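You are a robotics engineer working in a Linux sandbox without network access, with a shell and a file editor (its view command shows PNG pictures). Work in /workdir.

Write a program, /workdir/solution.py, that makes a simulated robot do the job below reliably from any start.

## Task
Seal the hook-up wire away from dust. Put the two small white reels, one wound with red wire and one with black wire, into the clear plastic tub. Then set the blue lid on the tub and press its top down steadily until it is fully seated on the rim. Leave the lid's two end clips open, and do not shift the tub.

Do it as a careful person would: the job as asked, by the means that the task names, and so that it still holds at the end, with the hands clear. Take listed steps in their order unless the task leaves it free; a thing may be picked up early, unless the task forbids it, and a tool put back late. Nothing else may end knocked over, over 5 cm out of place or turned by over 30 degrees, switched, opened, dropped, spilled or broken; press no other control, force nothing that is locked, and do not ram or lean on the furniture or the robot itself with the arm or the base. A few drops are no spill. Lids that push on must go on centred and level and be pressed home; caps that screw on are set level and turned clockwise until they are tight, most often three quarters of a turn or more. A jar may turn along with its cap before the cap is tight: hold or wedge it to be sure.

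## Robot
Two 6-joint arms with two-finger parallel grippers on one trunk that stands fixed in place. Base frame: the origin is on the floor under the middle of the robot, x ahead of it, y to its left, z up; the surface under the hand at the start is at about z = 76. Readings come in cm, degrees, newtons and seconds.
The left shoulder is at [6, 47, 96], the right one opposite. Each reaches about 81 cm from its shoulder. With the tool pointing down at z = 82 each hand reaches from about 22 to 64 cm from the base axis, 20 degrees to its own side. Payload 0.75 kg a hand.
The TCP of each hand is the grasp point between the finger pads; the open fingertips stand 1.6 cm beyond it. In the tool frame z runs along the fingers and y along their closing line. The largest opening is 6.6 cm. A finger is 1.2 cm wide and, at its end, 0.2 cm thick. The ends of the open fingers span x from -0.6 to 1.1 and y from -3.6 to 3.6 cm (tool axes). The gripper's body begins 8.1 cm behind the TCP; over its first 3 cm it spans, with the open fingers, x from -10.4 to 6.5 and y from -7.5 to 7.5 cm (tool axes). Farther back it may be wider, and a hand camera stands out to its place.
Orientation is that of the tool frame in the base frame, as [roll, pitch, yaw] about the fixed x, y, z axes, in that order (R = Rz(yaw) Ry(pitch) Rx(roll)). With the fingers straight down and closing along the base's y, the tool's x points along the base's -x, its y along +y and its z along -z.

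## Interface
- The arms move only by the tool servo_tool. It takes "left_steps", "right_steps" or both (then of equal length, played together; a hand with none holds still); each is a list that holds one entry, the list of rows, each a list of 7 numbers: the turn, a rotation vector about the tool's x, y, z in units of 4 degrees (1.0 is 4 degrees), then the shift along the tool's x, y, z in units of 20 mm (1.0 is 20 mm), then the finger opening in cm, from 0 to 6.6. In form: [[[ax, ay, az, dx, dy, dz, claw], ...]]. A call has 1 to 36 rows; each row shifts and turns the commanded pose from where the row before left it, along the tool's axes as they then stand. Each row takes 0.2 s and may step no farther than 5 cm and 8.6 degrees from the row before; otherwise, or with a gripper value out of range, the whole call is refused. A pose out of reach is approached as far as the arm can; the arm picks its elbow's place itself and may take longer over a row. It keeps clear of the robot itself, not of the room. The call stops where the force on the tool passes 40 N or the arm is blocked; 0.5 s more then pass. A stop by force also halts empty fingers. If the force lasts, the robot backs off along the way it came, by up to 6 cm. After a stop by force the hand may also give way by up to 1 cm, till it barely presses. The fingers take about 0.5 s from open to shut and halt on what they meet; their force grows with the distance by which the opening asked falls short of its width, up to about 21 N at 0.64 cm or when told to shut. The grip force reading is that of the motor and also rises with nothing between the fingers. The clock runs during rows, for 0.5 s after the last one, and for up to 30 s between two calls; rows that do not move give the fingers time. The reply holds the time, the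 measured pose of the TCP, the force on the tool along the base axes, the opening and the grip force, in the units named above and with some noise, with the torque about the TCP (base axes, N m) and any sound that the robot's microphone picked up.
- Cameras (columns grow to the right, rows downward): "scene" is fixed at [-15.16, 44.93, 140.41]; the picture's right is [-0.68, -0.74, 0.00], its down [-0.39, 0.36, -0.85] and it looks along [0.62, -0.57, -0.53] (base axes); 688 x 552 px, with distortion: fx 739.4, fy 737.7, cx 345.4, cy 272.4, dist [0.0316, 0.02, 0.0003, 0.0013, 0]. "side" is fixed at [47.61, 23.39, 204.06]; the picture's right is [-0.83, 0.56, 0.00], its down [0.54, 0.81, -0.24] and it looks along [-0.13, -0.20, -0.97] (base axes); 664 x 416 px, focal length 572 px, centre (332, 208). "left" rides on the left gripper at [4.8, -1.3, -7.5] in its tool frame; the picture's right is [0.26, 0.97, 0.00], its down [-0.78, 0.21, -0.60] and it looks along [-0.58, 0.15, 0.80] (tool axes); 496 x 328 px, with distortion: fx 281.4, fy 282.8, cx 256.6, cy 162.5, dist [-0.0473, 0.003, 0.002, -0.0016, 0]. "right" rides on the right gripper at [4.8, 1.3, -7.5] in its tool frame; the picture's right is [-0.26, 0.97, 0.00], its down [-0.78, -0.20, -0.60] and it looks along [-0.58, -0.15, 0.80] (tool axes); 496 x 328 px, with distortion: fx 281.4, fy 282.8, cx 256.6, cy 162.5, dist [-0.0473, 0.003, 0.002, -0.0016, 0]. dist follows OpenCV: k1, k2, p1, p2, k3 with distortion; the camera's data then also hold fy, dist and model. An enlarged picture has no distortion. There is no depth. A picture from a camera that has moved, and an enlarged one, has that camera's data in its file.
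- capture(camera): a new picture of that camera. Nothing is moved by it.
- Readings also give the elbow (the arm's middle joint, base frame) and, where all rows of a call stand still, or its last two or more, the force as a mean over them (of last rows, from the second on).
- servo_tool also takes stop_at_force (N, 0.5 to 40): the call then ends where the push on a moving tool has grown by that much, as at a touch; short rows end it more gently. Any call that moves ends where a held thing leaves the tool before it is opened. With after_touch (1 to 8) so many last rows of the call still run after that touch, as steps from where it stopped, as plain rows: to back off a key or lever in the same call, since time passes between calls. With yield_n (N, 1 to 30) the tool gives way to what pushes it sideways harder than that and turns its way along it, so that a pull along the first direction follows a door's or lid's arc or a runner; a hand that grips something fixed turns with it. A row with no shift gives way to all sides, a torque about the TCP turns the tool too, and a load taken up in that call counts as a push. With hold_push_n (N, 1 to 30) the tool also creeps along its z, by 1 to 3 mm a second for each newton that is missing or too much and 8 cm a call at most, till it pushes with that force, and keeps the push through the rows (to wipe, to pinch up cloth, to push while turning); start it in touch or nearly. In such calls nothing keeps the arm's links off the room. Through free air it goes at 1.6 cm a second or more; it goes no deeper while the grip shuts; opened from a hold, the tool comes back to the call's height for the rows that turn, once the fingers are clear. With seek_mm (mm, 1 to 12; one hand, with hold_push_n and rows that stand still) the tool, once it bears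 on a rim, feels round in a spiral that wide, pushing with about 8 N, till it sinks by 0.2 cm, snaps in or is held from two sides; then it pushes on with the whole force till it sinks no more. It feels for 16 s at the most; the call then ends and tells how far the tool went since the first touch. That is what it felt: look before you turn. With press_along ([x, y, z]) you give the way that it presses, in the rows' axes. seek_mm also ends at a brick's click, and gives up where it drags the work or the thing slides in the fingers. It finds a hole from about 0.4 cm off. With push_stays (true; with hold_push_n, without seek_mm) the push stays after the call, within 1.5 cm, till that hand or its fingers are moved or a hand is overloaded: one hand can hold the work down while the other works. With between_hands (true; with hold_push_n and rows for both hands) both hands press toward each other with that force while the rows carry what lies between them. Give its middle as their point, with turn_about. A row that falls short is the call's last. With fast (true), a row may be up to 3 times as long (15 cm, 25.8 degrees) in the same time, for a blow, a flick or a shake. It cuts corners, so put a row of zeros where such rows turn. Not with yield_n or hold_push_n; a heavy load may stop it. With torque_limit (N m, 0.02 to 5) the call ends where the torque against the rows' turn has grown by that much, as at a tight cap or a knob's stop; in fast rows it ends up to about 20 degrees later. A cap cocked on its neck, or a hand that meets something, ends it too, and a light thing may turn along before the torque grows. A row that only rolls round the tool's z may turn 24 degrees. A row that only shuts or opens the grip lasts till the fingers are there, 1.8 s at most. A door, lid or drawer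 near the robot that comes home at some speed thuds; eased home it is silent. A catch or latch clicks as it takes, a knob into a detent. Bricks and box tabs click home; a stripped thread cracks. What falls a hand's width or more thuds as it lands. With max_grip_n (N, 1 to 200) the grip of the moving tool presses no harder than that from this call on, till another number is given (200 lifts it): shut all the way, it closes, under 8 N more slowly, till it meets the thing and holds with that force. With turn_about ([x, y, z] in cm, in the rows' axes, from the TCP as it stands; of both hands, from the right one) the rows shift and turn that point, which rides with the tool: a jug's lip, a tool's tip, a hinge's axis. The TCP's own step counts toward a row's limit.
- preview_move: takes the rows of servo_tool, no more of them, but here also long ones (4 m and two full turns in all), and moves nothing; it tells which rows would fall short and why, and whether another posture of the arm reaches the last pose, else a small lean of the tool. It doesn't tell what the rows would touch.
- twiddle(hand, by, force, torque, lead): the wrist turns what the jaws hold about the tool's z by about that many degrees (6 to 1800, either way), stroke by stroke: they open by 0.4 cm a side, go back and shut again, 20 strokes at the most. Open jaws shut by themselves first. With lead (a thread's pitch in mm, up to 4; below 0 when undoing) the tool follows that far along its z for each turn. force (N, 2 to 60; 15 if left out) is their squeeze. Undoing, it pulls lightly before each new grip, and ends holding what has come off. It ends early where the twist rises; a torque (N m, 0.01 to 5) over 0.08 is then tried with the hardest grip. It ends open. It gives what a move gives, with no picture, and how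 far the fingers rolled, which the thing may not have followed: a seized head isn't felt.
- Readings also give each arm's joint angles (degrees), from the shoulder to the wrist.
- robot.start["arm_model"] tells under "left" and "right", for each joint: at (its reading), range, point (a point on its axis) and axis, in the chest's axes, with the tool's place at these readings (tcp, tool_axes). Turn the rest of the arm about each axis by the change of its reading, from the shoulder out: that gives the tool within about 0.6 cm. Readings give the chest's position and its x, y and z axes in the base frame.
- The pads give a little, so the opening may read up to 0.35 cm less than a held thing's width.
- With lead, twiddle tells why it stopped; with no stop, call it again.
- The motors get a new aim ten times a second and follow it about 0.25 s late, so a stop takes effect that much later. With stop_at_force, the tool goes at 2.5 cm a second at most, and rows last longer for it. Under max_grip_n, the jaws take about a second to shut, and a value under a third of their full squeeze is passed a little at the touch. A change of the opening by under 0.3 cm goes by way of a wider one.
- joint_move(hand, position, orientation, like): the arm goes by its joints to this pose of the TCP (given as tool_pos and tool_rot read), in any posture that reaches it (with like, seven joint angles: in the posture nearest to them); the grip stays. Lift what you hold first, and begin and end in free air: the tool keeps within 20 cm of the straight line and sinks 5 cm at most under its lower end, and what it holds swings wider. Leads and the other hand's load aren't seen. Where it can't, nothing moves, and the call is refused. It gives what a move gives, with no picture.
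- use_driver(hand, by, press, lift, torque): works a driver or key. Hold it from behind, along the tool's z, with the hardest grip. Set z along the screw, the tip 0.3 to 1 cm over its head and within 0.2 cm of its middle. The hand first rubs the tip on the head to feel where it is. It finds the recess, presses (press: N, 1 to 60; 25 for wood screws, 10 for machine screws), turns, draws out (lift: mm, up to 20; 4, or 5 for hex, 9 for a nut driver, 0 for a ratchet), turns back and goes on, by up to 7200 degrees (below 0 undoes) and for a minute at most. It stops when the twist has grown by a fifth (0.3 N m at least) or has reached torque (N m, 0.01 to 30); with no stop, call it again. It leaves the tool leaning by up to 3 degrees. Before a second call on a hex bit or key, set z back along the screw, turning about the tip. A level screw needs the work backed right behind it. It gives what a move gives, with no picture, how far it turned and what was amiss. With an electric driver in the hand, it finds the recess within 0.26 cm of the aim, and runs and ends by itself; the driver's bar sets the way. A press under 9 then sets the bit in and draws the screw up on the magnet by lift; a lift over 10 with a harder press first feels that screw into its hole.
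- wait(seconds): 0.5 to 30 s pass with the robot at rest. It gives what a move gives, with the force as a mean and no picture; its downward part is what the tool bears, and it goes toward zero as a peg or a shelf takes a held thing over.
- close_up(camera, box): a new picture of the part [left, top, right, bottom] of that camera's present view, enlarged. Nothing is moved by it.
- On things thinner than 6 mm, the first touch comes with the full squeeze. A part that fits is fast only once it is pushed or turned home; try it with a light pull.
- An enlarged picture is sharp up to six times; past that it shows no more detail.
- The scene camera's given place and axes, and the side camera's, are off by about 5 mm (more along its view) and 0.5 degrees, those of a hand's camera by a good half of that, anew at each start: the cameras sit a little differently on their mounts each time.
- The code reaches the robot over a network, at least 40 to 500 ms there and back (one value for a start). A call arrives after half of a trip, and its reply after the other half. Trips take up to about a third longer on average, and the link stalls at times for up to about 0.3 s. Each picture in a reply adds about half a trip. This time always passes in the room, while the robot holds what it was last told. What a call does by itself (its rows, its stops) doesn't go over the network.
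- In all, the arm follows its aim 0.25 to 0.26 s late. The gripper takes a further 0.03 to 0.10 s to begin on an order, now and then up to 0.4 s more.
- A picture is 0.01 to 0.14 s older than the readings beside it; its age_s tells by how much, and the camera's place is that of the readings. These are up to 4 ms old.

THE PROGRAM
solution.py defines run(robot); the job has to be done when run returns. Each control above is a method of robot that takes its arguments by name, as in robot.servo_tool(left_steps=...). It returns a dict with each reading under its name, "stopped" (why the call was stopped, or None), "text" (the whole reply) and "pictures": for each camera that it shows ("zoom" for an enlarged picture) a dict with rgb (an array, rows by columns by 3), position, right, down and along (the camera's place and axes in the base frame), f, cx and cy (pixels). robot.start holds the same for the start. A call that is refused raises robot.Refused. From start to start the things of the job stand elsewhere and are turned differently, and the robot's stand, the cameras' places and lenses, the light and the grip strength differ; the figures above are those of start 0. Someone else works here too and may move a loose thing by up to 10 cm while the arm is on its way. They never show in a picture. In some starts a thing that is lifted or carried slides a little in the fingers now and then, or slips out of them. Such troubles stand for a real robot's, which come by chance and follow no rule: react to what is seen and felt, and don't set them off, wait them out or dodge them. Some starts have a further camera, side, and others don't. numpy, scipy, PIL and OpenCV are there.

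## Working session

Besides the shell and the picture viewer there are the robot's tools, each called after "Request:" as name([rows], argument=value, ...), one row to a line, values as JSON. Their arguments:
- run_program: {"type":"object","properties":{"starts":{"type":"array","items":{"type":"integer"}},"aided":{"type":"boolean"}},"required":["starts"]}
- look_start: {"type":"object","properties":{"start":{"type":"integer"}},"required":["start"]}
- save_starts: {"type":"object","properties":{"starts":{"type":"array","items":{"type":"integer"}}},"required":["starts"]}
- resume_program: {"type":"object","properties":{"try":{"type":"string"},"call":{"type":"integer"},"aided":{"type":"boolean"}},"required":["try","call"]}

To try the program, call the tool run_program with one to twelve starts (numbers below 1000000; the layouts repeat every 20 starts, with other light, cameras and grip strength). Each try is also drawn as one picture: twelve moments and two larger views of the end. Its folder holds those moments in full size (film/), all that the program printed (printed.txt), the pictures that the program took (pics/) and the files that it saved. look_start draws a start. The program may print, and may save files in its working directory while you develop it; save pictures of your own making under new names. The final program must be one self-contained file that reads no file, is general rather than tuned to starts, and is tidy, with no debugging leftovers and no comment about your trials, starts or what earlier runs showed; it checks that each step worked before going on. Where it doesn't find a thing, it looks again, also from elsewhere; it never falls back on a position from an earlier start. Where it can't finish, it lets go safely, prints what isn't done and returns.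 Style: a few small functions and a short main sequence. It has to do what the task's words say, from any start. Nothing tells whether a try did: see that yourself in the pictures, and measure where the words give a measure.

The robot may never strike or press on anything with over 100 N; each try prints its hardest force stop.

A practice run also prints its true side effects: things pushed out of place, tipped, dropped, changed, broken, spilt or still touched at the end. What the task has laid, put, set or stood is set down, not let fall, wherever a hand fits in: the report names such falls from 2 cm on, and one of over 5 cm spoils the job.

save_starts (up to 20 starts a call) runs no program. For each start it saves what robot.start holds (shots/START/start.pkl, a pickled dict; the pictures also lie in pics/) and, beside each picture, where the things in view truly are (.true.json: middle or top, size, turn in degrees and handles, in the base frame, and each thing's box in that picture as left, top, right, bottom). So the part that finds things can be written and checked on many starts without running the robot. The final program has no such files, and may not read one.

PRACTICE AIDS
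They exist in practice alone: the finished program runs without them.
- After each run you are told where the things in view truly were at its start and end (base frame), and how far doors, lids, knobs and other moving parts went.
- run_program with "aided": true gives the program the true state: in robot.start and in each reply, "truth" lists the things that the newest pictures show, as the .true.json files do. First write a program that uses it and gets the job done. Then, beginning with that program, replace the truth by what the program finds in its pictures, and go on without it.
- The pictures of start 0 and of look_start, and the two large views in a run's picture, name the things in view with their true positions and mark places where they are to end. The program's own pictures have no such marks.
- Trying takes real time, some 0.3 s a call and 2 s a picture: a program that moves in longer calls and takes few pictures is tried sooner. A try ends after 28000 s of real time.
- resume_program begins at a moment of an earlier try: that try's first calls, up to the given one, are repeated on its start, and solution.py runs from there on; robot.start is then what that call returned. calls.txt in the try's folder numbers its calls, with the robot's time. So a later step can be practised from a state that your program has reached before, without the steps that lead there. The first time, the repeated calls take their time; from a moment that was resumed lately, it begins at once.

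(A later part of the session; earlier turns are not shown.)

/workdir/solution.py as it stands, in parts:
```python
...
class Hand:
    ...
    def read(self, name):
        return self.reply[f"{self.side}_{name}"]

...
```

```bash
cd /workdir && cat mk.sh && sh mk.sh && wc -l solution.py && awk 'length>120' solution.py | wc -l && diff solution.py exp/sol_v3.py; ls runs | tail -15
```

```text
python3 build.py src/a_geom.py src/b_vis.py src/c_hand.py src/d_task.py "$@"
852 solution.py
0
128d127
<     """The upper flange and its hole, which is a little wider in one flange than in the other."""
131c130
<     hole = marks_at(0.52 * out + top, along, out, out)
---
>     hole = marks_at(0.47 * out + top, along, out, out)
174,175c173
< # Its edges are sought within its reach at first, and within its leeway at last.
< Shape = namedtuple("Shape", "name count marks look contrast reach heights yaws leeway", defaults=[0])
---
> Shape = namedtuple("Shape", "name count marks look contrast reach heights yaws")
178c176
< REELS = Shape("reel", 2, reel_marks(), lambda rgb: rgb.min(axis=2), 30, 0.6, [REEL[2]], [0], 0.18)
---
> REELS = Shape("reel", 2, reel_marks(), lambda rgb: rgb.min(axis=2), 30, 0.6, [REEL[2]], [0])
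249c247
<         reach = np.clip(max(span, shape.leeway) * view.f / norm(T[:3, 3] - view.pose[:3, 3]), 2.5, 60)
---
>         reach = np.clip(span * view.f / norm(T[:3, 3] - view.pose[:3, 3]), 2.5, 60)
032_start219
032_start328
032_start530
032_start533
032_start534
033_start708
033_start711
033_start712
033_start713
033_start714
033_start715
033_start716
033_start717
033_start718
033_start719
```

```bash
cd /workdir && cat solution.py | sed -n 1,430p
```

```text
"""Put the two wire reels into the clear tub, set the blue lid on it and press it home.

Lengths are in cm and angles in degrees. A pose is a 4 x 4 matrix in the base frame.
Things are found by fitting their outlines to pictures: roughly with the fixed cameras,
then exactly with the camera of the hand that works on them.
"""
from collections import namedtuple
from contextlib import suppress
from functools import partial
from itertools import product

import cv2
import numpy as np
from numpy.linalg import inv, norm, solve
from scipy.ndimage import gaussian_filter1d
from scipy.spatial.distance import cdist
from scipy.spatial.transform import Rotation

TABLE = 76.0
CARRY = TABLE + 11  # the height at which things are carried
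# Half sizes. A thing's origin is its middle and its x runs along its length.
TUB = np.array([7.7, 4.2, 3.0])
LID = np.array([8.4, 4.6, 0.125])
CLIP = np.array([1.0, 2.2, 0.08])
REEL = np.array([1.875, 1.875, 1.175])
OPEN, AROUND_REEL, OFF_REEL, SHUT = 6.6, 5.6, 4.3, 0.0  # finger openings


class Trouble(Exception):
    """A step did not go as planned."""


class ForceStop(Trouble):
    """A move ended at the force limit."""


# ---------------------------------------------------------------- geometry

def pose(at=(0, 0, 0), turn=(0, 0, 0)):
    T = np.eye(4)
    T[:3, :3] = Rotation.from_rotvec(turn, degrees=True).as_matrix()
    T[:3, 3] = at
    return T


def up(height):
    return pose((0, 0, height))


def yawed(angle):
    return pose(turn=(0, 0, angle))


def apply(T, points):
    return np.asarray(points, float) @ T[:3, :3].T + T[:3, 3]


def turn_of(T):
    return Rotation.from_matrix(T[:3, :3]).as_rotvec(degrees=True)


def twist(T):
    return np.r_[T[:3, 3], turn_of(T)]


def gap(start, end):
    """Shift and turn, along the base axes, that lead from one pose to another."""
    return np.r_[end[:3, 3] - start[:3, 3], turn_of(end @ inv(start))]


def moved(T, by):
    return pose(T[:3, 3] + by[:3], by[3:]) @ pose(turn=turn_of(T))


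def apart(a, b):
    return norm(a[:2, 3] - b[:2, 3])


def turned_like(T, other):
    """The pose of a thing with two like ends, taken the same way round as another."""
    return T if T[:, 0] @ other[:, 0] > 0 else T @ yawed(180)


def tilt(T):
    return np.degrees(np.arccos(np.clip(T[2, 2], -1, 1)))


def bearing(v):
    return np.degrees(np.arctan2(v[1], v[0]))


def corners(half):
    return np.array(list(product((-1, 1), repeat=3))) * half


# ---------------------------------------------------------------- shapes
# A mark is four points: one on an edge, one just along it and one on each face beside it.

def marks_at(points, *directions):
    return np.stack([points] + [points + 0.02 * np.asarray(d) for d in directions], axis=1)


def line_marks(a, b, face, other_face, spacing=0.5):
    return marks_at(np.linspace(a, b, int(norm(b - a) / spacing) + 2)[1:-1], b - a, face, other_face)


def box_marks(half):
    marks = []
    for k, a, b in product(range(3), (1, -1), (1, -1)):
        u, v, w = np.roll(np.diag(half), k, axis=0)
        marks.append(line_marks(a * u + b * v - w, a * u + b * v + w, -a * u, -b * v))
    return np.concatenate(marks)


def tub_marks():
    marks = box_marks(TUB)
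    return marks[(abs(marks[:, 0, 1]) > 2.9) | (marks[:, 0, 2] < 0)]  # ledges blur the rim's ends


def lid_marks():
    plate = box_marks(LID)
    clip = apply(pose((9.5, 0, 0.13), (0, -10, 0)), box_marks(CLIP))
    clip = clip[clip[:, 0, 0] > LID[0] + 0.4]
    return np.concatenate([plate[abs(plate[:, 0, 1]) > CLIP[1] + 0.3], clip, apply(yawed(180), clip)])


def reel_marks():
    """The upper flange and its hole, which is a little wider in one flange than in the other."""
    out = np.array([yawed(a)[:3, 0] for a in range(0, 360, 12)])
    along, top = np.cross(out, (0, 0, 1)), (0, 0, REEL[2])
    hole = marks_at(0.52 * out + top, along, out, out)
    return np.concatenate([marks_at(REEL[0] * out + top, along, -out, -out), hole[::2]])


def wire_marks():
    """The wire of a reel that lies on its side, seen from above. The origin is as high as a standing reel's."""
    out = np.array([pose(turn=(0, a, 0))[:3, 2] for a in range(-180, 180, 15)])
    axis, middle = np.array([0, 0.98, 0]), np.array([0, 0, REEL[0] - REEL[2]])
    facets = out - np.roll(out, 1, axis=0), out - np.roll(out, -1, axis=0)
    sides = [marks_at(middle + 1.68 * out + k * axis, axis, -facets[0], -facets[1]) for k in np.linspace(-0.6, 0.6, 5)]
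    top = out[out[:, 2] > 0.4]
    flanges = [marks_at(middle + 1.76 * top + end, np.cross(top, axis), -end, -end) for end in (axis, -axis)]
    return np.concatenate(sides + flanges)


def finger_corners(height, opening=OPEN):
    """The corners of a finger at a height over its tip: inner back and front, then outer back and front."""
    inner, outer = np.array([(0.47, -0.02, 0), (0.47, 0.22, 0)]) + height * np.array([(0.34, 0.08, 1), (0.21, 0.42, 1)])
    return np.array([inner * (-1, 1, 1), inner, outer * (-1, 1, 1), outer]) + (0, opening / 2, 0)


def finger_marks():
    tip, above = finger_corners(0), finger_corners(2)
    edges, inside = [(tip[0], tip[1]), (tip[1], above[1]), (tip[2], above[2])], above.mean(axis=0)
    finger = np.concatenate([line_marks(a, b, inside - a, inside - a, 0.18) for a, b in edges])
    return np.concatenate([finger, finger * (1, -1, 1)])


def warmth(rgb):
    return (rgb[..., 0] - rgb[..., 2]) / (rgb[..., 0] + rgb[..., 2] + 20)


def blueness(rgb):
    return np.clip(-warmth(rgb), -0.05, 0.3)


def greyness(rgb):
    """The clear tub greys what is behind it; against blue or black that cannot be told."""
    grey = -abs(warmth(rgb)) - 0.15 * np.log(rgb[..., 0] + 20)
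    return np.where((warmth(rgb) < -0.15) | (rgb.max(axis=2) < 50), np.nan, grey)


# A shape's look is an image that is higher on the shape than beside it, by about its contrast.
# Its edges are sought within its reach at first, and within its leeway at last.
Shape = namedtuple("Shape", "name count marks look contrast reach heights yaws leeway", defaults=[0])
TUBS = Shape("tub", 1, tub_marks(), greyness, 0.1, 1.5, [TUB[2]], range(0, 180, 10))
LIDS = Shape("lid", 1, lid_marks(), blueness, 0.2, 2.0, [0.575, 6.13], range(0, 180, 10))
REELS = Shape("reel", 2, reel_marks(), lambda rgb: rgb.min(axis=2), 30, 0.6, [REEL[2]], [0], 0.18)
LYING = Shape("reel", 2, wire_marks(), lambda rgb: -np.minimum(rgb[..., 1], 120), 50, 0.6, [REEL[2]], range(0, 180, 20))
FINGERS = Shape("fingers", 1, finger_marks(), lambda rgb: -np.minimum(rgb.max(axis=2), 150), 40, 0.7, [], [])
# How far a fit may stray from its guess: x, y, z and the turns about them.
STANDING = (3, 3, 0.2, 0.3, 0.3, 10)
LEVEL = (3, 3, 1, 0.3, 0.3, 0.3)
SLIDING = (3, 3, 0.04, 0.1, 0.1, 0.3)
TURNING = (3, 3, 1, 0.3, 0.3, 20)
LEANING = (3, 3, 1, 15, 15, 0.3)
PINCHED = (1, 0.01, 0.5, 2, 5, 3)
LOOSE = (3, 3, 2, 5, 5, 10)
TUMBLED = (5, 5, 5, 20, 20, 20)
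SURE = 0.86  # the support at which one picture settles a search


# ---------------------------------------------------------------- seeing

class View:
    """An undistorted picture with its camera's pose. Pixels that tell nothing are NaN."""

    def __init__(self, picture):
        self.f, self.centre = picture["f"], np.array([picture["cx"], picture["cy"]])
        self.rgb = np.array(picture["rgb"], np.float32)
        if picture.get("dist") is not None:
            ideal, real = (np.array([[self.f, 0, self.centre[0]], [0, fy, self.centre[1]], [0, 0, 1]])
                           for fy in (self.f, picture["fy"]))
            source, _ = cv2.initUndistortRectifyMap(real, np.array(picture["dist"], float), None, ideal,
                                                    self.rgb.shape[1::-1], cv2.CV_32FC2)
            self.rgb = sample(self.rgb, source)
        axes = np.column_stack([picture["right"], picture["down"], picture["along"]])
        self.pose = pose(picture["position"], turn_of(axes))

    def pixels(self, rays):
        scale = self.f / np.maximum(rays[..., 2], 0.5)
        return np.stack([rays[..., k] * scale + float(self.centre[k]) for k in (0, 1)], axis=-1)

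    def project(self, points):
        return self.pixels(apply(inv(self.pose), points))

    def hide(self, points):
        cv2.fillConvexPoly(self.rgb, cv2.convexHull(self.project(points).astype(np.int32)), [np.nan] * 3)


def sample(image, pixels):
    return cv2.remap(image, pixels.astype(np.float32), None, cv2.INTER_LINEAR, borderValue=[np.nan] * 3)


def outline(view, marks):
    """Each mark's pixel, the outward normal there, and whether it lies on the silhouette."""
    at, ahead, *faces = np.moveaxis(view.project(marks), 1, 0)
    normal = (ahead - at)[:, ::-1] * (1, -1)
    side, other_side = (np.sign(np.sum(normal * (at - face), axis=1)) for face in faces)
    return at, normal * (side / (norm(normal, axis=1) + 1e-9))[:, None], side == other_side


def find_edges(image, at, out, reach):
    """The nearest clear drop of the image along each normal, its size, and whether the mark is in sight."""
    steps = np.arange(-reach - 3, reach + 3.1, 0.25)
    across = at[:, None] + steps[:, None] * out[:, None]
    strip = np.mean([sample(image, across + k * out[:, None, ::-1] * (1, -1)) for k in range(-2, 3)], axis=0)
    drop = -14 * gaussian_filter1d(strip, 4, order=1, truncate=3)
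    peaks = np.where((drop >= np.roll(drop, 1, axis=1)) & (drop >= np.roll(drop, -1, axis=1)), drop, 0)
    nearness = np.clip(1 - (steps / (reach + 2)) ** 2, 0, 1)
    best = np.arange(len(at)), np.argmax(np.tanh(peaks / 2) * nearness, axis=1)
    return across[best], peaks[best], np.isfinite(drop[:, len(steps) // 2])


def fit(shape, view, guess, slack, in_sight=0.6):
    """The pose near the guess that fits the picture, and the share of the outline that bears it out."""
    image, T, prior = shape.look(view.rgb) / shape.contrast, guess, np.diag(np.array(slack, float) ** -2)
    for span in shape.reach * np.array([1, 0.7, 0.5, 0.3, 0.2, 0.1, 0, 0]):
        reach = np.clip(max(span, shape.leeway) * view.f / norm(T[:3, 3] - view.pose[:3, 3]), 2.5, 60)
        at, out, silhouette = outline(view, apply(T, shape.marks))
        edge, drop, seen = find_edges(image, at, out, reach)
        nudged = [apply(T @ pose(d[:3], d[3:]), shape.marks[:, 0]) for d in 0.01 * np.eye(7, 6)]
        *others, miss = np.sum((edge - view.project(nudged)) * out, axis=-1) / (0.3 * reach)
        J, step = (miss - others).T / 0.01, np.zeros(6)
        for _ in range(5):
            weighted = J.T * silhouette * np.clip(drop, 0, 1) / (1 + (miss - J @ step) ** 2)
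            step = solve(weighted @ J + prior, weighted @ miss + prior @ twist(inv(T) @ guess))
        T = T @ pose(step[:3], step[3:])
    glare = sample(view.rgb, (at + 3 * out)[None])[0].min(axis=1) > 215
    seen &= silhouette & ~glare
    return T, np.sum(seen & (drop > 0.35) & (abs(miss) < 2)) / max(seen.sum(), in_sight * silhouette.sum())


def scan(shape, view):
    """The likeliest rough poses of a level shape on or over the table."""
    cells = np.mgrid[15:90, -100:100, :1].reshape(3, -1).T
    cells = np.concatenate([cells + (0, 0, TABLE + height) for height in shape.heights])
    cells = cells[np.all(abs(view.project(cells) - view.centre) < view.centre, axis=1)]
    if not len(cells):
        return []
    image, guesses = cv2.GaussianBlur(shape.look(view.rgb), (3, 3), 0) / shape.contrast, []
    rays = apply(inv(view.pose), cells).astype(np.float32)
    for yaw in shape.yaws:
        turn = (inv(view.pose) @ yawed(yaw))[:3, :3]
        at, *others = np.moveaxis(shape.marks[::1 + len(shape.marks) // 60] @ turn.T, 1, 0).astype(np.float32)
        along, *faces = others - at
        side, other_side = (rays @ n.T + np.sum(at * n, axis=1) > 0 for n in np.cross(along, faces))
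        inward = 0.6 * sum(faces) / norm(sum(faces), axis=1, keepdims=True)
        inner, outer = (sample(image, view.pixels(rays[:, None] + (at + d))) for d in (inward, -inward))
        score = np.mean(np.nan_to_num(inner - outer).clip(-1, 2), axis=1, where=side == other_side)
        guesses += [(pose(cells[k], (0, 0, yaw)), score[k]) for k in np.argsort(-score)[:200 // len(shape.yaws)]]
    return distinct(guesses)[:4]


def distinct(finds, least=-np.inf):
    """The poses of (pose, score) pairs, best first, without those that score too little or repeat a better one."""
    kept = []
    for T, score in sorted(finds, key=lambda find: -find[1]):
        if score >= least and all(apart(T, other) > 3 for other in kept):
            kept.append(T)
    return kept


def find(shape, view, slack, hints=(), in_sight=0.5):
    """Poses at which the picture may show a shape, each with its support."""
    return [fit(shape, view, guess, slack, in_sight) for guess in [*hints, *scan(shape, view)]]


def sightings(shape, view, slack):
    """Finds of a thing that rests as usual, and with less credit those of one that has tumbled."""
    finds = find(shape, view, slack, in_sight=0.4)
    if shape is LIDS:
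        finds += [(T, support - 0.03) for T, support in find(LIDS, view, TUMBLED)]
    if shape is REELS:
        finds += [(T, support - 0.12) for T, support in find(LYING, view, slack, in_sight=0.9)]
    return finds


def track(shape, view, last, slack, within, in_sight=0.5):
    """The pose of a thing that should be within so many cm of where it last was."""
    nearby = [T for T in distinct(find(shape, view, slack, [last], in_sight), 0.7) if apart(T, last) < 16]
    for T in sorted(nearby[:shape.count], key=lambda T: apart(T, last)):
        if apart(T, last) < within:
            return turned_like(T, last)
    raise Trouble(f"the {shape.name} is not where it was")


# ---------------------------------------------------------------- hands
# A hand's frame lies between its fingertips, with z up the fingers and x the way its camera looks.

TIPS = pose((0.42, 0, 1.55), (0, 180, 0))
WRIST = (0, 0, 21.5)
# From shoulder to wrist. A stretched arm's friction reads as a large force.
EASY_REACH, FULL_REACH, ARM_LENGTH = 54.5, 58.5, 60.6
# For each joint: by how much its aim usually leads it when it turns either way, and its stiffness in N m / rad.
PLAY = np.array([[-0.1, -1.9, -0.15, -0.2, -0.35, -0.1], [0.1, 0.3, 0.35, 0.05, 0.05, 0.15]])
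MOST_PLAY = PLAY + [[-1.8], [1.8]]
STIFFNESS = np.array([43, 265, 227, 10, 37, 10])


class Hand:
    def __init__(self, robot, side):
        self.robot, self.side, self.reply = robot, side, robot.start
        self.model = robot.start["arm_model"][side]
        self.chest = np.array(robot.start["chest position"])
        self.shoulder = self.chest + self.model["point"][1]
        self.outward = np.sign(self.shoulder[1])
        self.aim, self.play, self.opening, self.heard_snap = self.reading(), PLAY.copy(), OPEN, False
        self.error = np.zeros(6)  # from where the motors say the hand is to where it is seen to be
        self.mount = None  # the camera's pose in the hand's frame
        self.load = self.origin = self.hold = None  # the shape it holds, where that lay, and the hand's pose on it

    def call(self, control, **arguments):
        reply = getattr(self.robot, control)(**arguments)
        self.heard_snap |= "snap" in reply["text"]
        if control != "capture":
            self.reply = reply
        if reply.get("stopped"):
            self.aim = self.reading()
            raise (ForceStop if "force" in reply["stopped"] else Trouble)(reply["stopped"])
        return reply

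    def read(self, name):
        return self.reply[f"{self.side}_{name}"]

    def reading(self):
        turn = Rotation.from_euler("xyz", self.read("tool_rot"), degrees=True).as_rotvec(degrees=True)
        return pose(self.read("tool_pos"), turn) @ TIPS

    def pose(self):
        return moved(self.reading(), self.error)

    def holds(self):
        return self.opening == SHUT and self.read("opening") > 1

    def arm(self, T):
        """From the shoulder to the wrist of a hand at T."""
        return apply(moved(T, -self.error), WRIST) - self.shoulder

    def wrist_bend(self, T):
        """By how much more steeply than the forearm a hand at T points down."""
        arm = self.arm(T)
        ahead, _, upward = yawed(-bearing(arm))[:3] @ T[:, 2]
        forearm = np.arcsin(arm[2] / norm(arm)) - np.arccos(min(1, norm(arm) / ARM_LENGTH))
        return np.degrees(forearm + np.arctan2(upward, -ahead))

    def eased(self, T, reach=0):
        """A pose in free air, drawn in towards the shoulder where the arm would have to stretch."""
        arm = self.arm(T)
        return pose(arm * (1, 1, 0) * min(0, max(reach, EASY_REACH) / norm(arm) - 1)) @ T

    def over(self, T, height):
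        return self.eased(T @ up(height), norm(self.arm(T)))

    def jacobian(self):
        T, columns, tips = pose(self.chest), [], self.reading()[:3, 3]
        for axis, point, zero, angle in zip(*map(self.model.get, ("axis", "point", "at")), self.read("joint angles")):
            if any(axis):
                way = T[:3, :3] @ axis
                columns.append([*np.radians(np.cross(way, tips - apply(T, point))), *way])
                T = T @ pose(point, np.multiply(axis, angle - zero)) @ inv(pose(point))
        return np.transpose(columns)

    def lag(self):
        """By how much each joint trails its aim."""
        J = self.jacobian()
        spread = (J * np.ptp(PLAY, axis=0) ** 2).T
        return spread @ solve(J @ spread + 0.007 * np.eye(6), gap(self.reading(), self.aim))

    def send(self, *aims, step=2.5):
        """Move the arm's aim in straight lines through some poses, by so many cm a row."""
        path = [twist(self.aim)]
        for end in map(twist, aims):
            way = end - path[-1]
            path += list(np.linspace(path[-1], end, int(max(norm(way[:3]), norm(way[3:]) / 3) / step) + 2)[1:])
        tools = [pose(p[:3], p[3:]) @ inv(TIPS) for p in path]
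        steps = [twist(inv(a) @ b) for a, b in zip(tools, tools[1:])]
        rows = [np.r_[s[3:] / 4, s[:3] / 2, self.opening].tolist() for s in steps]
        for k in range(0, len(rows), 36):
            self.call("servo_tool", **{f"{self.side}_steps": [rows[k:k + 36]]})
        self.aim = aims[-1]

    def approach(self, target, step):
        """Send the aim ahead of a pose by as much as each joint's friction takes, and learn how much that was."""
        now, J = self.reading(), self.jacobian()
        need = solve(J, gap(now, target))
        turning, edge = abs(need) > 0.2, ((need > 0).astype(int), range(6))
        lag = self.lag()
        lead = J @ np.clip(np.where(turning, self.play[edge], lag), *MOST_PLAY)
        lead += np.clip(gap(now, self.aim) - J @ lag, -0.3, 0.3)
        self.send(moved(now, lead), moved(target, lead), step=step)
        if norm(gap(now, target)) < 15:
            self.play[edge] += 0.6 * turning * (np.clip(self.lag(), *MOST_PLAY) - self.play[edge])

    def go(self, target, within=0.8, step=2.5, tries=3):
        for _ in range(tries):
            way = gap(self.pose(), target)
            distance = max(norm(way[:3]), norm(way[3:]) / 4)
            if distance < within:
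                return
```

```bash
cd /workdir && cat solution.py | sed -n 430,900p; cat exp/hook.py
```

```text
                return
            with suppress(ForceStop):
                self.approach(moved(target, -self.error), min(step, 0.5 + distance / 3))
        if norm(gap(self.pose(), target)[:3]) > within + 1:
            self.aim, self.play = self.reading(), PLAY.copy()
            raise Trouble(f"the {self.side} hand did not get where it was sent")

    def withdraw(self):
        """Back out along the fingers until the hand is well above the tub's rim."""
        T = self.pose()
        if T[2, 3] < TABLE + 9:
            self.go(self.over(T, (TABLE + 11 - T[2, 3]) / T[2, 2]), step=1)

    def aloft(self, x, y, yaw):
        return pose((x, y * self.outward, TABLE + 26), (0, 0, yaw * self.outward))

    def grip(self, opening):
        tries, self.opening = 3 * (opening != self.opening), opening
        for _ in range(tries):
            with suppress(ForceStop):
                return self.send(self.aim)

    def view(self):
        """A picture from the hand's camera, without the fingers. The first one tells how the camera sits."""
        view = View(self.call("capture", camera=self.side)["pictures"][self.side])
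        if self.mount is None:
            self.mount = inv(fit(FINGERS, view, self.reading(), [0.3] * 6)[0]) @ view.pose
        view.pose = self.pose() @ self.mount
        finger = np.concatenate([finger_corners(height, self.read("opening")) for height in (0, 6)])
        for side in (1, -1):
            view.hide(apply(self.pose(), finger * (1, side, 1)))
        return view

    def view_load(self):
        """A picture that also tells how the load now lies in the fingers."""
        view, held = self.view(), self.load._replace(marks=apply(inv(self.hold), self.load.marks))
        seen, support = fit(held, view, self.pose(), PINCHED, 0.4)
        if support > 0.7:
            self.hold = self.hold @ inv(seen) @ self.pose()
        if self.load is LIDS and (support < 0.7 or tilt(inv(seen) @ self.pose()) > 16):
            raise Trouble("the lid has slid in the fingers")
        return view

    def align(self, view, tub, slack, within, in_sight):
        """Learn the hand's error from where its camera sees the tub."""
        seen = track(TUBS, view, tub, slack, within, in_sight)
        error = gap(self.reading(), tub @ inv(seen) @ self.pose())
        if norm(error[:3]) > 4 or norm(error[3:]) > 12:
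            raise Trouble("the tub is not where it was")
        self.error, view.pose = error, tub @ inv(seen) @ view.pose


# ---------------------------------------------------------------- planning

CLIP_GRIP = pose((-9.63, 0, -0.22), (0, -15, 0))  # across an end clip, in the lid's frame
SEAT = up(TUB[2] + LID[2])  # the seated lid, in the tub's frame
HOVER = pose((-2, 0, 11))  # from a grip to a good view of it
LEANS = [pose(turn=(x, y, 0)) for x in (0, 12, -12, 24, -24) for y in (0, -10, -20, -28) if np.hypot(x, y) < 32]
TUB_EDGES = box_marks(TUB)[:, 0]
Plan = namedtuple("Plan", "merit pose")


def clearance(T, points, opening):
    """How far the nearest point lies outside the fingers and body of a hand at T."""
    x, y, z = apply(inv(T), points).T
    span = opening / 2 + 0.2 + np.minimum(0.5 * z, 2.6)
    fingers = np.max([abs(x) - 0.5 - 0.4 * z, abs(y) - span, -z], axis=0)
    body = np.max([abs(x - 2.35) - 8.45, abs(y) - 7.5, 9.65 - z], axis=0)
    return np.minimum(fingers, body).min()


def choose(hand, options, obstacles, opening, liking=lambda T: 0):
    """The best of some hand poses: easy for the arm, clear of the obstacles and upright."""
    def merit(T):
        facing = abs((bearing(T[:, 0]) - bearing(hand.arm(T)) + 180) % 360 - 180)
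        if facing > 115 or abs(bearing(T[:, 0])) > 165:
            return -np.inf
        stretch = np.interp(norm(hand.arm(T)), (46, EASY_REACH, FULL_REACH, 160), (0, 0.1, 0.5, 100))
        straight_wrist = max(0, 32 - hand.wrist_bend(T)) ** 2 / 300
        crowding = np.exp(-clearance(T, obstacles, opening))
        return 1 - crowding - stretch - straight_wrist - tilt(T) / 200 - facing / 2000 + liking(T)

    return max((Plan(merit(T), T) for T in options), key=lambda plan: plan.merit)


def plan_reel_grip(bench, hand, reel, every=10):
    turns = product(range(0, 360, every), range(-30, 11, 10))
    options = [reel @ yawed(yaw) @ pose(turn=(0, lean, 0)) for yaw, lean in turns]
    others = [apply(other, REELS.marks[:, 0]) for other in bench.loose if apart(other, reel) > 3.5]
    obstacles = np.concatenate([bench.tub_edges(), apply(bench.lid, LIDS.marks[:, 0]), *others])
    return choose(hand, options, obstacles, AROUND_REEL)


def plan_reel_release(bench, hand):
    """A hand pose inside the tub; the first reel goes towards an end, to leave room for the second."""
    def room_left(T):
        return 0 if bench.stowed else 0.5 - 1.5 * np.exp(-0.35 * abs((inv(bench.tub) @ T)[0, 3]))

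    spots = [pose((x, y, 2.2 - TUB[2])) for x, y in product(np.arange(-4.5, 4.6, 0.5), (0, 0.7, -0.7, 1.3, -1.3))]
    spots = [spot for spot in spots if all(apart(spot, reel) > 4.2 for reel in bench.stowed)]
    options = [bench.tub @ spot @ side @ lean for spot, side, lean in product(spots, map(yawed, (90, -90)), LEANS)]
    inside = np.concatenate([TUB_EDGES * (0.97, 0.95, 1), *(apply(T, REELS.marks[:, 0]) for T in bench.stowed)])
    return choose(hand, options, apply(bench.tub, inside), OFF_REEL, room_left)


def plan_clip_grip(bench, hand, lid):
    return choose(hand, [lid @ yawed(yaw) @ CLIP_GRIP for yaw in (0, 180)], bench.tub_edges(), OPEN)


def plan_seat(bench, hand):
    """The lid's pose on the tub, turned the way round that suits the hand."""
    return plan_clip_grip(bench, hand, bench.tub @ SEAT).pose @ inv(CLIP_GRIP)


# ---------------------------------------------------------------- the bench

# Places high over the table, as x, y and yaw for the left hand.
BERTHS = [(28, 36, -50), (14, 24, -80)]
LOOKOUTS = [(28, 36, -50), (38, 20, -100), (36, 40, 30)]


class Bench:
    """What is known of the things: the tub, the lid, the loose reels and, in the tub's frame, the stowed ones."""

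    def __init__(self, robot):
        scene = View(robot.start["pictures"]["scene"])
        self.robot, self.hands, self.lid_hand = robot, [Hand(robot, "left"), Hand(robot, "right")], None
        self.tub, self.lid, self.loose, self.stowed = distinct(find(TUBS, scene, STANDING))[0], None, [], []
        self.line_of_sight = np.linspace(scene.pose[:2, 3], self.tub[:2, 3])

    def tub_edges(self):
        return apply(self.tub, TUB_EDGES * (1.08, 1, 1))  # with the ledges at its ends

    def tub_is_open(self):
        return apart(self.lid, self.tub) > 8

    def lid_snapped(self):
        return any(hand.heard_snap for hand in self.hands)

    def park(self, hand):
        """Take a hand to where it does not hide the things from the scene camera."""
        berths = [hand.aloft(*berth) for berth in BERTHS]
        hand.withdraw()
        hand.go(max(berths, key=lambda T: min(22, *norm(self.line_of_sight - T[:2, 3], axis=1))), 2.5)

    def views(self):
        """Pictures from ever more places, each with the slack that its camera's pose calls for."""
        for camera in ("scene", "side"):
            if camera in self.robot.start["pictures"]:
                yield View(self.hands[0].call("capture", camera=camera)["pictures"][camera]), STANDING
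        for lookout, hand in product(LOOKOUTS, self.hands):
            hand.go(hand.aloft(*lookout), 2.5)
            view = hand.view()
            self.park(hand)
            yield view, LOOSE

    def search(self, shape, known=()):
        """Where the things of a shape are. The longer the search goes on, the less support will do."""
        def beyond_reach(T):
            return max(0, min(apart(T, pose(hand.shoulder)) for hand in self.hands) - 64)

        finds = [(T, SURE) for T in known]
        for k, (view, slack) in enumerate(self.views()):
            finds += [(T, support - 0.03 * beyond_reach(T)) for T, support in sightings(shape, view, slack)]
            things = distinct(finds, SURE - 0.015 * k)
            if len(things) >= shape.count:
                return things[:shape.count]
        raise Trouble(f"cannot find the {shape.name}")

    def find_tub(self):
        self.tub = turned_like(standing(self.search(TUBS)[0], TUB), self.tub)

    def survey(self):
        self.find_tub()
        self.lid = self.search(LIDS)[0]
        reels = [standing(T, REEL) for T in self.search(REELS, [self.tub @ T for T in self.stowed])]
        self.loose = [T for T in reels if not is_in(T, self.tub)]
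        self.stowed = [inv(self.tub) @ T for T in reels if is_in(T, self.tub)]


def standing(T, half):
    return pose((*T[:2, 3], TABLE + half[2]), (0, 0, bearing(T[:, 0])))


def is_in(reel, tub):
    return np.all(abs((inv(tub) @ reel)[:2, 3]) < TUB[:2])


# ---------------------------------------------------------------- handling

def inspect_tub(bench, hand, height=7):
    """Look into the open tub, align the hand with it and note where the reels lie in it."""
    hand.grip(OPEN)
    hand.go(hand.eased(plan_seat(bench, hand) @ up(height) @ CLIP_GRIP))
    view = hand.view()
    hand.align(view, bench.tub, LOOSE, 6, 0.3)
    seen = [inv(bench.tub) @ T for T in distinct(sightings(REELS, view, STANDING), 0.78) if is_in(T, bench.tub)]
    bench.stowed = distinct([(T, 0) for T in seen + bench.stowed])[:len(bench.stowed)]


def pick_up(bench, hand, shape, thing, plan, slack, opening):
    """Close in on a thing, looking at it on the way, and lift it."""
    for _ in range(4):
        grip = plan(bench, hand, thing).pose
        hold = inv(turned_like(thing, grip)) @ grip
        hand.go(hand.eased(grip @ HOVER))
        thing = track(shape, hand.view(), grip @ inv(hold), slack, 5)
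        if apart(thing @ hold, grip) < 1.2:
            break
    hand.grip(opening)
    hand.go(hand.over(thing @ hold, 8))
    hand.go(thing @ hold @ up(3.5), 0.4, step=1)
    thing = track(shape, hand.view(), thing, slack, 1.5)
    for height in (1.8, 0.6, 0):
        hand.go(thing @ hold @ up(height), 0.2, tries=2)
    hand.load, hand.origin, hand.hold = shape, thing, hold
    hand.grip(SHUT)
    hand.go(hand.eased(up(CARRY - thing[2, 3]) @ hand.pose(), norm(hand.arm(hand.pose()))), step=1)
    if not hand.holds():
        raise Trouble(f"the {shape.name} is not in the hand")
    hand.view_load()


def put_down(hand, target, opening):
    """Lower the hand along its fingers to a pose, let go and back out."""
    hand.go(hand.over(target, 9), step=1.5)
    for height in (6, 3, 1.2, 0):
        hand.go(hand.over(target, height), 0.3, step=0.7, tries=2)
    hand.grip(opening)
    hand.withdraw()


def put_back(bench, hand):
    """Set the load down where it came from, or beside that if the tub has come too near."""
    def room(T):
        return cdist(apply(T, hand.load.marks[:, 0]), bench.tub_edges()).min()

    spot, needed = up(0.4) @ hand.origin, min(3, room(hand.origin) - 1)
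    hand.withdraw()
    hand.go(hand.eased(up(CARRY - spot[2, 3]) @ spot @ hand.hold), step=1.5)
    with suppress(Trouble):
        bench.find_tub()
    while room(spot) < needed:
        spot[1, 3] += hand.outward
    put_down(hand, spot @ hand.hold, AROUND_REEL)


def clear_hands(bench):
    for hand in bench.hands:
        if hand.holds():
            put_back(bench, hand)
        bench.park(hand)
        hand.grip(OPEN)


# ---------------------------------------------------------------- the reels

# Standing, leaning on something and lying on its side: the shape, its slack and the angle between its grips.
REEL_POSTURES = [(REELS, LEVEL, 10), (REELS, LEANING, 10), (LYING, TURNING, 90)]


def pick_reel(bench, hand, reel):
    """See how a reel rests and pick it up to suit."""
    hand.go(hand.eased(plan_reel_grip(bench, hand, reel).pose @ HOVER))
    view = hand.view()
    for least, (shape, slack, every) in product((0.9, 0.7), REEL_POSTURES):
        for seen in distinct(find(shape, view, slack, [reel]), least):
            if apart(seen, reel) < 3.5:
                return pick_up(bench, hand, shape, seen, partial(plan_reel_grip, every=every), slack, AROUND_REEL)
    raise Trouble("the reel is not where it was")


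def set_reel(hand, release, floor, opening):
    """Let go of the reel at a planned hand pose, raised or lowered to suit how the reel hangs."""
    reel = release @ inv(hand.hold)
    lowest = reel[2, 3] - REEL[2] * abs(reel[2, 2]) - REEL[0] * norm(reel[:2, 2])
    put_down(hand, up(floor + 0.6 - lowest) @ release, opening)
    return standing(reel, REEL)


def pass_reel(bench, hand, reel):
    """Stand a reel on the lid, where the other hand reaches it."""
    inspect_tub(bench, hand)
    pick_reel(bench, hand, reel)
    release = plan_reel_grip(bench, hand, standing(bench.lid, REEL) @ up(2)).pose
    set_reel(hand, release, TABLE + 0.65, AROUND_REEL)


def stow_reel(bench, hand, reel):
    inspect_tub(bench, hand)
    release = plan_reel_release(bench, hand).pose
    pick_reel(bench, hand, reel)
    hand.go(hand.eased(pose(bench.tub[:3, 3], turn_of(release)) @ pose((-5, 0, 10.5))), step=1.5)
    view = hand.view_load()
    view.hide(apply(hand.pose() @ inv(hand.hold), corners(REEL)))
    hand.align(view, bench.tub, LOOSE, 3, 0.25)
    bench.stowed.append(inv(bench.tub) @ set_reel(hand, release, TABLE + 0.2, OFF_REEL))
    inspect_tub(bench, hand)


def move_next_reel(bench):
    """Stow the reel that is hardest to stow, or pass it on if the hand that reaches it hardly reaches the tub."""
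    def ease(hand, reel):
        return min(plan_reel_grip(bench, hand, reel).merit, releases[hand])

    releases = {hand: plan_reel_release(bench, hand).merit for hand in bench.hands}
    jobs = [(max(bench.hands, key=lambda hand: ease(hand, reel)), reel) for reel in bench.loose]
    hand, reel = min(jobs, key=lambda job: releases[job[0]])
    nearer = max(bench.hands, key=lambda hand: plan_reel_grip(bench, hand, reel).merit)
    if ease(hand, reel) < -0.25 < max(releases.values()) and apart(reel, bench.lid) > 4:
        pass_reel(bench, nearer, reel)
    else:
        stow_reel(bench, hand, reel)


def stow_reels(bench):
    for _ in range(6):
        clear_hands(bench)
        bench.survey()
        if not bench.loose:
            return
        move_next_reel(bench)
    raise Trouble("a reel stays outside the tub")


# ---------------------------------------------------------------- the lid

# The lid's way into the tub: how far ahead of its seat it is, how far its far end is swung to the left,
# how high its near end is and by how much it is rolled to the left.
WAY_OVER = [(-0.55, -0.5, 4.2, 4), (-0.55, -0.5, 2.8, 4)]
WAY_IN = [(-0.55, -0.5, 2.4, 4), (-0.5, -0.5, 1.4, 4), (-0.3, 0.1, 1.3, 4), (-0.05, 0.3, 1, 0), (0.25, 0.05, 0.25, 0)]


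def set_lid(bench, hand):
    """Carry the lid by a clip, dip a far corner of its ribs into the tub, slide it up to the walls and lower it."""
    def slanted(ahead, swing, height, roll):
        corner = pose((-LID[0], TUB[1], 0))
        slant = corner @ pose(turn=(0, 6, 0)) @ pose(turn=(-roll, 0, 0)) @ inv(corner)
        return seat @ pose((ahead, 0.56 * swing, height), (0, 0, 3.35 * swing)) @ slant @ hand.hold

    if bench.tub_is_open():
        inspect_tub(bench, hand, 3)
    pick_up(bench, hand, LIDS, bench.lid, plan_clip_grip, LOOSE, OPEN)
    seat = plan_seat(bench, hand)
    hand.go(hand.eased(slanted(-0.55, 0, 7, 4), FULL_REACH), step=1.2)
    for waypoint in WAY_OVER:
        hand.go(slanted(*waypoint), 0.3, step=0.7)
        hand.align(hand.view_load(), bench.tub, SLIDING, 1.5, 0.15)
    for waypoint in WAY_IN:
        hand.go(slanted(*waypoint), 0.2, step=0.2, tries=2)
    hand.grip(OPEN)
    hand.withdraw()


def lid_rise(bench, hand):
    """Look at the lid on the tub and tell how far its highest corner stands above its seat."""
    seat = plan_seat(bench, hand)
    hand.grip(OPEN)
    hand.go(hand.eased(seat @ up(5) @ CLIP_GRIP))
    bench.lid = track(LIDS, hand.view(), seat, LOOSE, 3)
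    return apply(inv(seat) @ bench.lid, corners(LID * (1, 1, 0)))[:, 2].max()


def press_lid(bench, hand):
    """Press the lid's middle with the shut fingers. The aim leads each joint so that the push stays vertical."""
    top = pose((*bench.lid[:2, 3], TABLE + 2 * TUB[2] + 0.9), (0, 0, bearing(hand.pose()[:, 0])))
    start = choose(hand, [top @ lean for lean in LEANS], bench.tub_edges(), SHUT).pose
    hand.grip(SHUT)
    hand.go(hand.over(start, 4))
    hand.go(up(1.5) @ start, 0.3, step=0.7)
    hand.go(start, 0.3, step=0.5, tries=1)
    J, rest = hand.jacobian(), hand.aim
    per_newton = -J @ np.degrees(np.degrees(J[2]) / 100 / STIFFNESS)
    with suppress(ForceStop):
        for force in (10, 17, 24, 31):
            hand.send(moved(rest, force * per_newton), step=0.2)
            hand.send(*[hand.aim] * 10)  # hold the push for 2 s
            if bench.lid_snapped() and force > 15:
                break
        hand.send(moved(rest, -22 * per_newton), step=0.4)  # ease off the way the push came
    hand.withdraw()


def close_tub(bench):
    """Set the lid on the tub, anew if it rides on the rim, and press it until it snaps home."""
    def ease(hand):
        return min(plan_clip_grip(bench, hand, T @ up(3)).merit for T in (bench.lid, bench.tub @ SEAT))

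    stow_reels(bench)
    if bench.lid_hand is None or bench.tub_is_open():
        bench.lid_hand = max(bench.hands, key=ease)
    hand = bench.lid_hand
    for allowed in (0.42, 0.5, 0.7):
        if not bench.lid_snapped():
            set_lid(bench, hand)
        if lid_rise(bench, hand) < allowed:
            press_lid(bench, hand)
            break
    if not bench.lid_snapped() or lid_rise(bench, hand) > 0.7:
        raise Trouble("the lid has not snapped home")


# ---------------------------------------------------------------- the job

def manage(bench, step, tries):
    """Whether a step came to its end within so many tries."""
    for _ in range(tries):
        try:
            step(bench)
            return True
        except (Trouble, bench.robot.Refused) as trouble:
            print(f"{step.__name__}: {trouble}")
    return False


def run(robot):
    bench = Bench(robot)
    if not manage(bench, stow_reels, 10):
        print("Not done: the reels are not both in the tub, and the lid is not on.")
    elif not manage(bench, close_tub, 8):
        print("Not done: the lid is not seated on the tub.")
    if not manage(bench, clear_hands, 3):
        print("Not done: the hands are not clear.")

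# ======== debug hooks
import builtins, time as _time, traceback, pickle
np.set_printoptions(precision=2, suppress=True, linewidth=200)
_log=open('log.txt','w'); _S={'n':0,'t':0,'truth':{}}
def print(*a):
    builtins.print(f"[{_S['n']} {_S['t']:.0f}]",*a,file=_log,flush=True)
class _R:
    def __init__(s,r): s.r=r; s.start=r.start; s.Refused=r.Refused; s.note(r.start)
    def note(s,r):
        _S['t']=r.get('time',_S['t'])
        for t in r.get('truth') or []:
            n=t['name']
            if n in ('tub lid','spares tub','red wire reel','black wire reel'):
                v=np.array([*t['centre'],t['yaw'],t['tilt']]); _S[n]=t; o=_S['truth'].get(n)
                if o is None or norm((v-o)[:3])>(.05 if n=='spares tub' or n=='tub lid' and _S.get('step') in ('lid_rise','press_lid') else 1.5): print('   true',n,v); _S['truth'][n]=v
    def __getattr__(s,k):
        def f(**a):
            r=getattr(s.r,k)(**a); _S['n']+=1; s.note(r)
            if k=='servo_tool':
                x=[l for l in r['text'].split('\n') if not l.startswith(('left','right','chest','time','stops so'))]
                if x: print('!!',x,r.get(next(iter(a))[:-6]+'_wrist_force'))
            elif 'heard' in r['text']: print('!!',k,[l for l in r['text'].split('\n') if 'heard' in l])
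            if k=='servo_tool' and _S.get('step')=='press_lid' and len(next(iter(a.values()))[0])==10: print('PRESS',r[_S['hand'].side+'_wrist_force'])
            return r
        return f
def _rel():
    if 'tub lid' not in _S: return ''
    l,t=_S['tub lid'],_S['spares tub']; T=turned_like(pose(t['centre'],(0,0,t['yaw'])),_S['hand'].pose())
    return f"T{apply(inv(T@up(3)),l['centre']).round(1)} yaw {(l['yaw']-t['yaw']+90)%180-90:.0f} tilt {l['tilt']} {l['foot_top_z']}"
_views=[]
_find=find
def find(shape,view,slack,hints=(),in_sight=0.5):
    out=rec=_find(shape,view,slack,hints,in_sight); good=distinct(rec,.75)
    print('find',shape.name if shape is not LYING else 'lying',' '.join(f'{s:.2f}' for T,s in rec),*[twist(T).round(1) for T in good],*(['d',gap(hints[0],good[0])[:3]] if len(hints) and good else []))
    _views.append(dict(n=_S['n'],shape=shape.name,pose=view.pose.copy(),slack=slack,hints=hints,in_sight=in_sight,rec=rec,mask=np.packbits(np.isnan(view.rgb[...,0])))); pickle.dump(_views,open('views.pkl','wb'))
    return out
_align=Hand.align
def _al(s,*a,**k):
    e=s.error; r=_align(s,*a,**k); print('align',s.side,s.error,'change',s.error-e); return r
Hand.align=_al
_vl=Hand.view_load
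def _v(s):
    global fit
    real=fit; rec=[]; h=s.hold
    def spy(sh,view,*a,**k):
        r=real(sh,view,*a,**k); rec.append(r)
        _views.append(dict(n=_S['n'],shape=sh.name,pose=view.pose.copy(),slack=0,hints=[s.pose()@inv(h)],in_sight=.4,rec=[(r[0]@inv(h),r[1])],mask=np.packbits(np.isnan(view.rgb[...,0])))); return r
    fit=spy
    try: return _vl(s)
    finally:
        fit=real
        if rec: print('HELD',s.load.name,f'{rec[-1][1]:.2f}',twist(inv(s.pose())@rec[-1][0]))
Hand.view_load=_v
_go=Hand.go
def _g(s,target,within=0.8,*a,**k):
    n=_S['n']; _S['target']=target; _go(s,target,within,*a,**k); _S['target']=None; w=gap(s.pose(),target)
    if max(norm(w[:3]),norm(w[3:])/5)>within+.1: print('go short',_S['n']-n,within,w,twist(target))
    if _S.get('step')=='set_lid' and k.get('step')==0.2 and within==.2: R=(target@inv(s.hold))[:3,:3].T; print('WAY',_S['n']-n,R@-w[:3],(R@-w[3:]).round(1),_rel())
Hand.go=_g
_grip=Hand.grip
def _gr(s,o):
    b=s.opening; _grip(s,o)
    if b!=o: print('grip',s.side,o,s.read('opening'),twist(s.pose()))
Hand.grip=_gr
_send=Hand.send; _L=[]
def _sd(s,*a,**k):
    try: _send(s,*a,**k)
    finally: _L.append((_S['n'],s.side,s.jacobian(),s.aim,s.reading(),s.pose(),s.read('wrist_force'),s.read('opening'),_S.get('target')))
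Hand.send=_sd
def _trace(name):
    f=globals()[name]
    def g(bench,*a):
        _S['bench']=bench; _S['hand']=a[0]; _S['step']=name; print('STEP',name,*([a[0].side] if a else []))
        try: return f(bench,*a)
        finally:
            _S['step']=None
            if name=='lid_rise': print('HOME',twist(inv(turned_like(bench.tub@SEAT,bench.lid))@bench.lid),_rel())
    g.__name__=name; globals()[name]=g
for _n in 'pass_reel stow_reel set_lid lid_rise press_lid put_back'.split(): _trace(_n)
_run=run
def run(robot):
    t=_time.process_time()
    try: _run(_R(robot))
    except Exception: print(traceback.format_exc()); builtins.print('CRASH')
    pickle.dump(_L,open('moves.pkl','wb')); print('cpu',_time.process_time()-t)
```

```bash
cd /workdir && cp solution.py exp/sol_v4.py && python3 -c "import ast,sys; ast.parse(open('solution.py').read())" && python3 -m pyflakes solution.py 2>&1 | head
```

```text
python3.13: No module named pyflakes
```

Request:
run_program(starts=[712])

```text
start 712: the program ran to its end; ended at 313 s after 186 calls; force stops 0; side effects: none; picture: runs/034_start712/film.png
truly, at the start (base frame, cm): red wire reel middle [38.2, -18.6, 77.2], turned -150.0 degrees; spares tub middle [45.0, 5.0, 79.0], turned -90.0 degrees; black wire reel middle [42.1, 16.8, 77.2], turned -5.0 degrees; right lid clip middle [32.0, -4.5, 76.7], turned to 99.9 degrees (shut 0.0, open 100.0); tub lid middle [32.0, 5.0, 76.3], turned -90.0 degrees; left lid clip middle [32.0, 14.5, 76.7], turned to 99.9 degrees (shut 0.0, open 100.0); sponge middle [57.5, 2.5, 76.9]; fourth propeller nut middle [55.5, 42.8, 86.9], turned -90.0 degrees; fourth motor middle [55.5, 42.8, 83.4], turned to 0.0 degrees (shut 0.0, open 360.0); transmitter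 bind button middle [62.4, 15.7, 80.2], slid to -0.0 (shut 0.0, open 0.2); steel parts dish middle [62.5, -34.0, 78.1], turned -90.0 degrees; red arming switch middle [63.6, 27.9, 81.4], turned to -22.0 degrees (shut -22.0, open 22.0)
truly, at the end (base frame, cm): red wire reel middle [45.0, -0.2, 77.4], turned -143.0 degrees; spares tub middle [45.1, 4.9, 79.0], turned -90.0 degrees; black wire reel middle [46.0, 6.7, 77.4], turned 81.0 degrees; left lid clip middle [45.1, 14.4, 82.3], turned to 100.0 degrees (shut 0.0, open 100.0); fourth motor middle [55.5, 42.8, 83.4], turned to 0.0 degrees (shut 0.0, open 360.0); tub lid middle [45.1, 4.9, 82.0], turned -90.0 degrees; right lid clip middle [45.1, -4.6, 82.3], turned to 100.0 degrees (shut 0.0, open 100.0); red arming switch middle [63.6, 27.9, 81.4], turned to -22.0 degrees (shut -22.0, open 22.0); steel parts dish middle [62.5, -34.0, 78.1], turned -90.0 degrees
truly, parts that move: right lid clip turns from 0 (shut) to 100 (open) degrees: 99.9 at the start, 99.9 to 100 on the way, 100 at the end; left lid clip turns from 0 (shut) to 100 (open) degrees: 99.9 at the start, 98 to 100 on the way, 100 at the end; fourth motor turns from 0 (shut) to 360 (open) degrees: 0 at the start, 0 to 0 on the way, 0 at the end; transmitter bind button slides from 0 (shut) to 2 (open) mm: -0 at the start, -0 to -0 on the way, -0 at the end; red arming switch turns from -22 (shut) to 22 (open) degrees: -22 at the start, -22 to -22 on the way, -22 at the end; yaw stick turns from -26 (shut) to 26 (open) degrees: 0 at the start, 0 to 0 on the way, 0 at the end; transmitter power switch turns from -22 (shut) to 22 (open) degrees: -22 at the start, -22 to -22 on the way, -22 at the end; flux remover spray trigger turns from 0 (shut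) to 20 (open) degrees: -0 at the start, -0 to -0 on the way, -0 at the end
close_tub: stopped in row 11 (left hand): the held thing left the tool; the commanded pose is now the measured one
close_tub: stopped in row 12 (left hand): the held thing left the tool; the commanded pose is now the measured one
```

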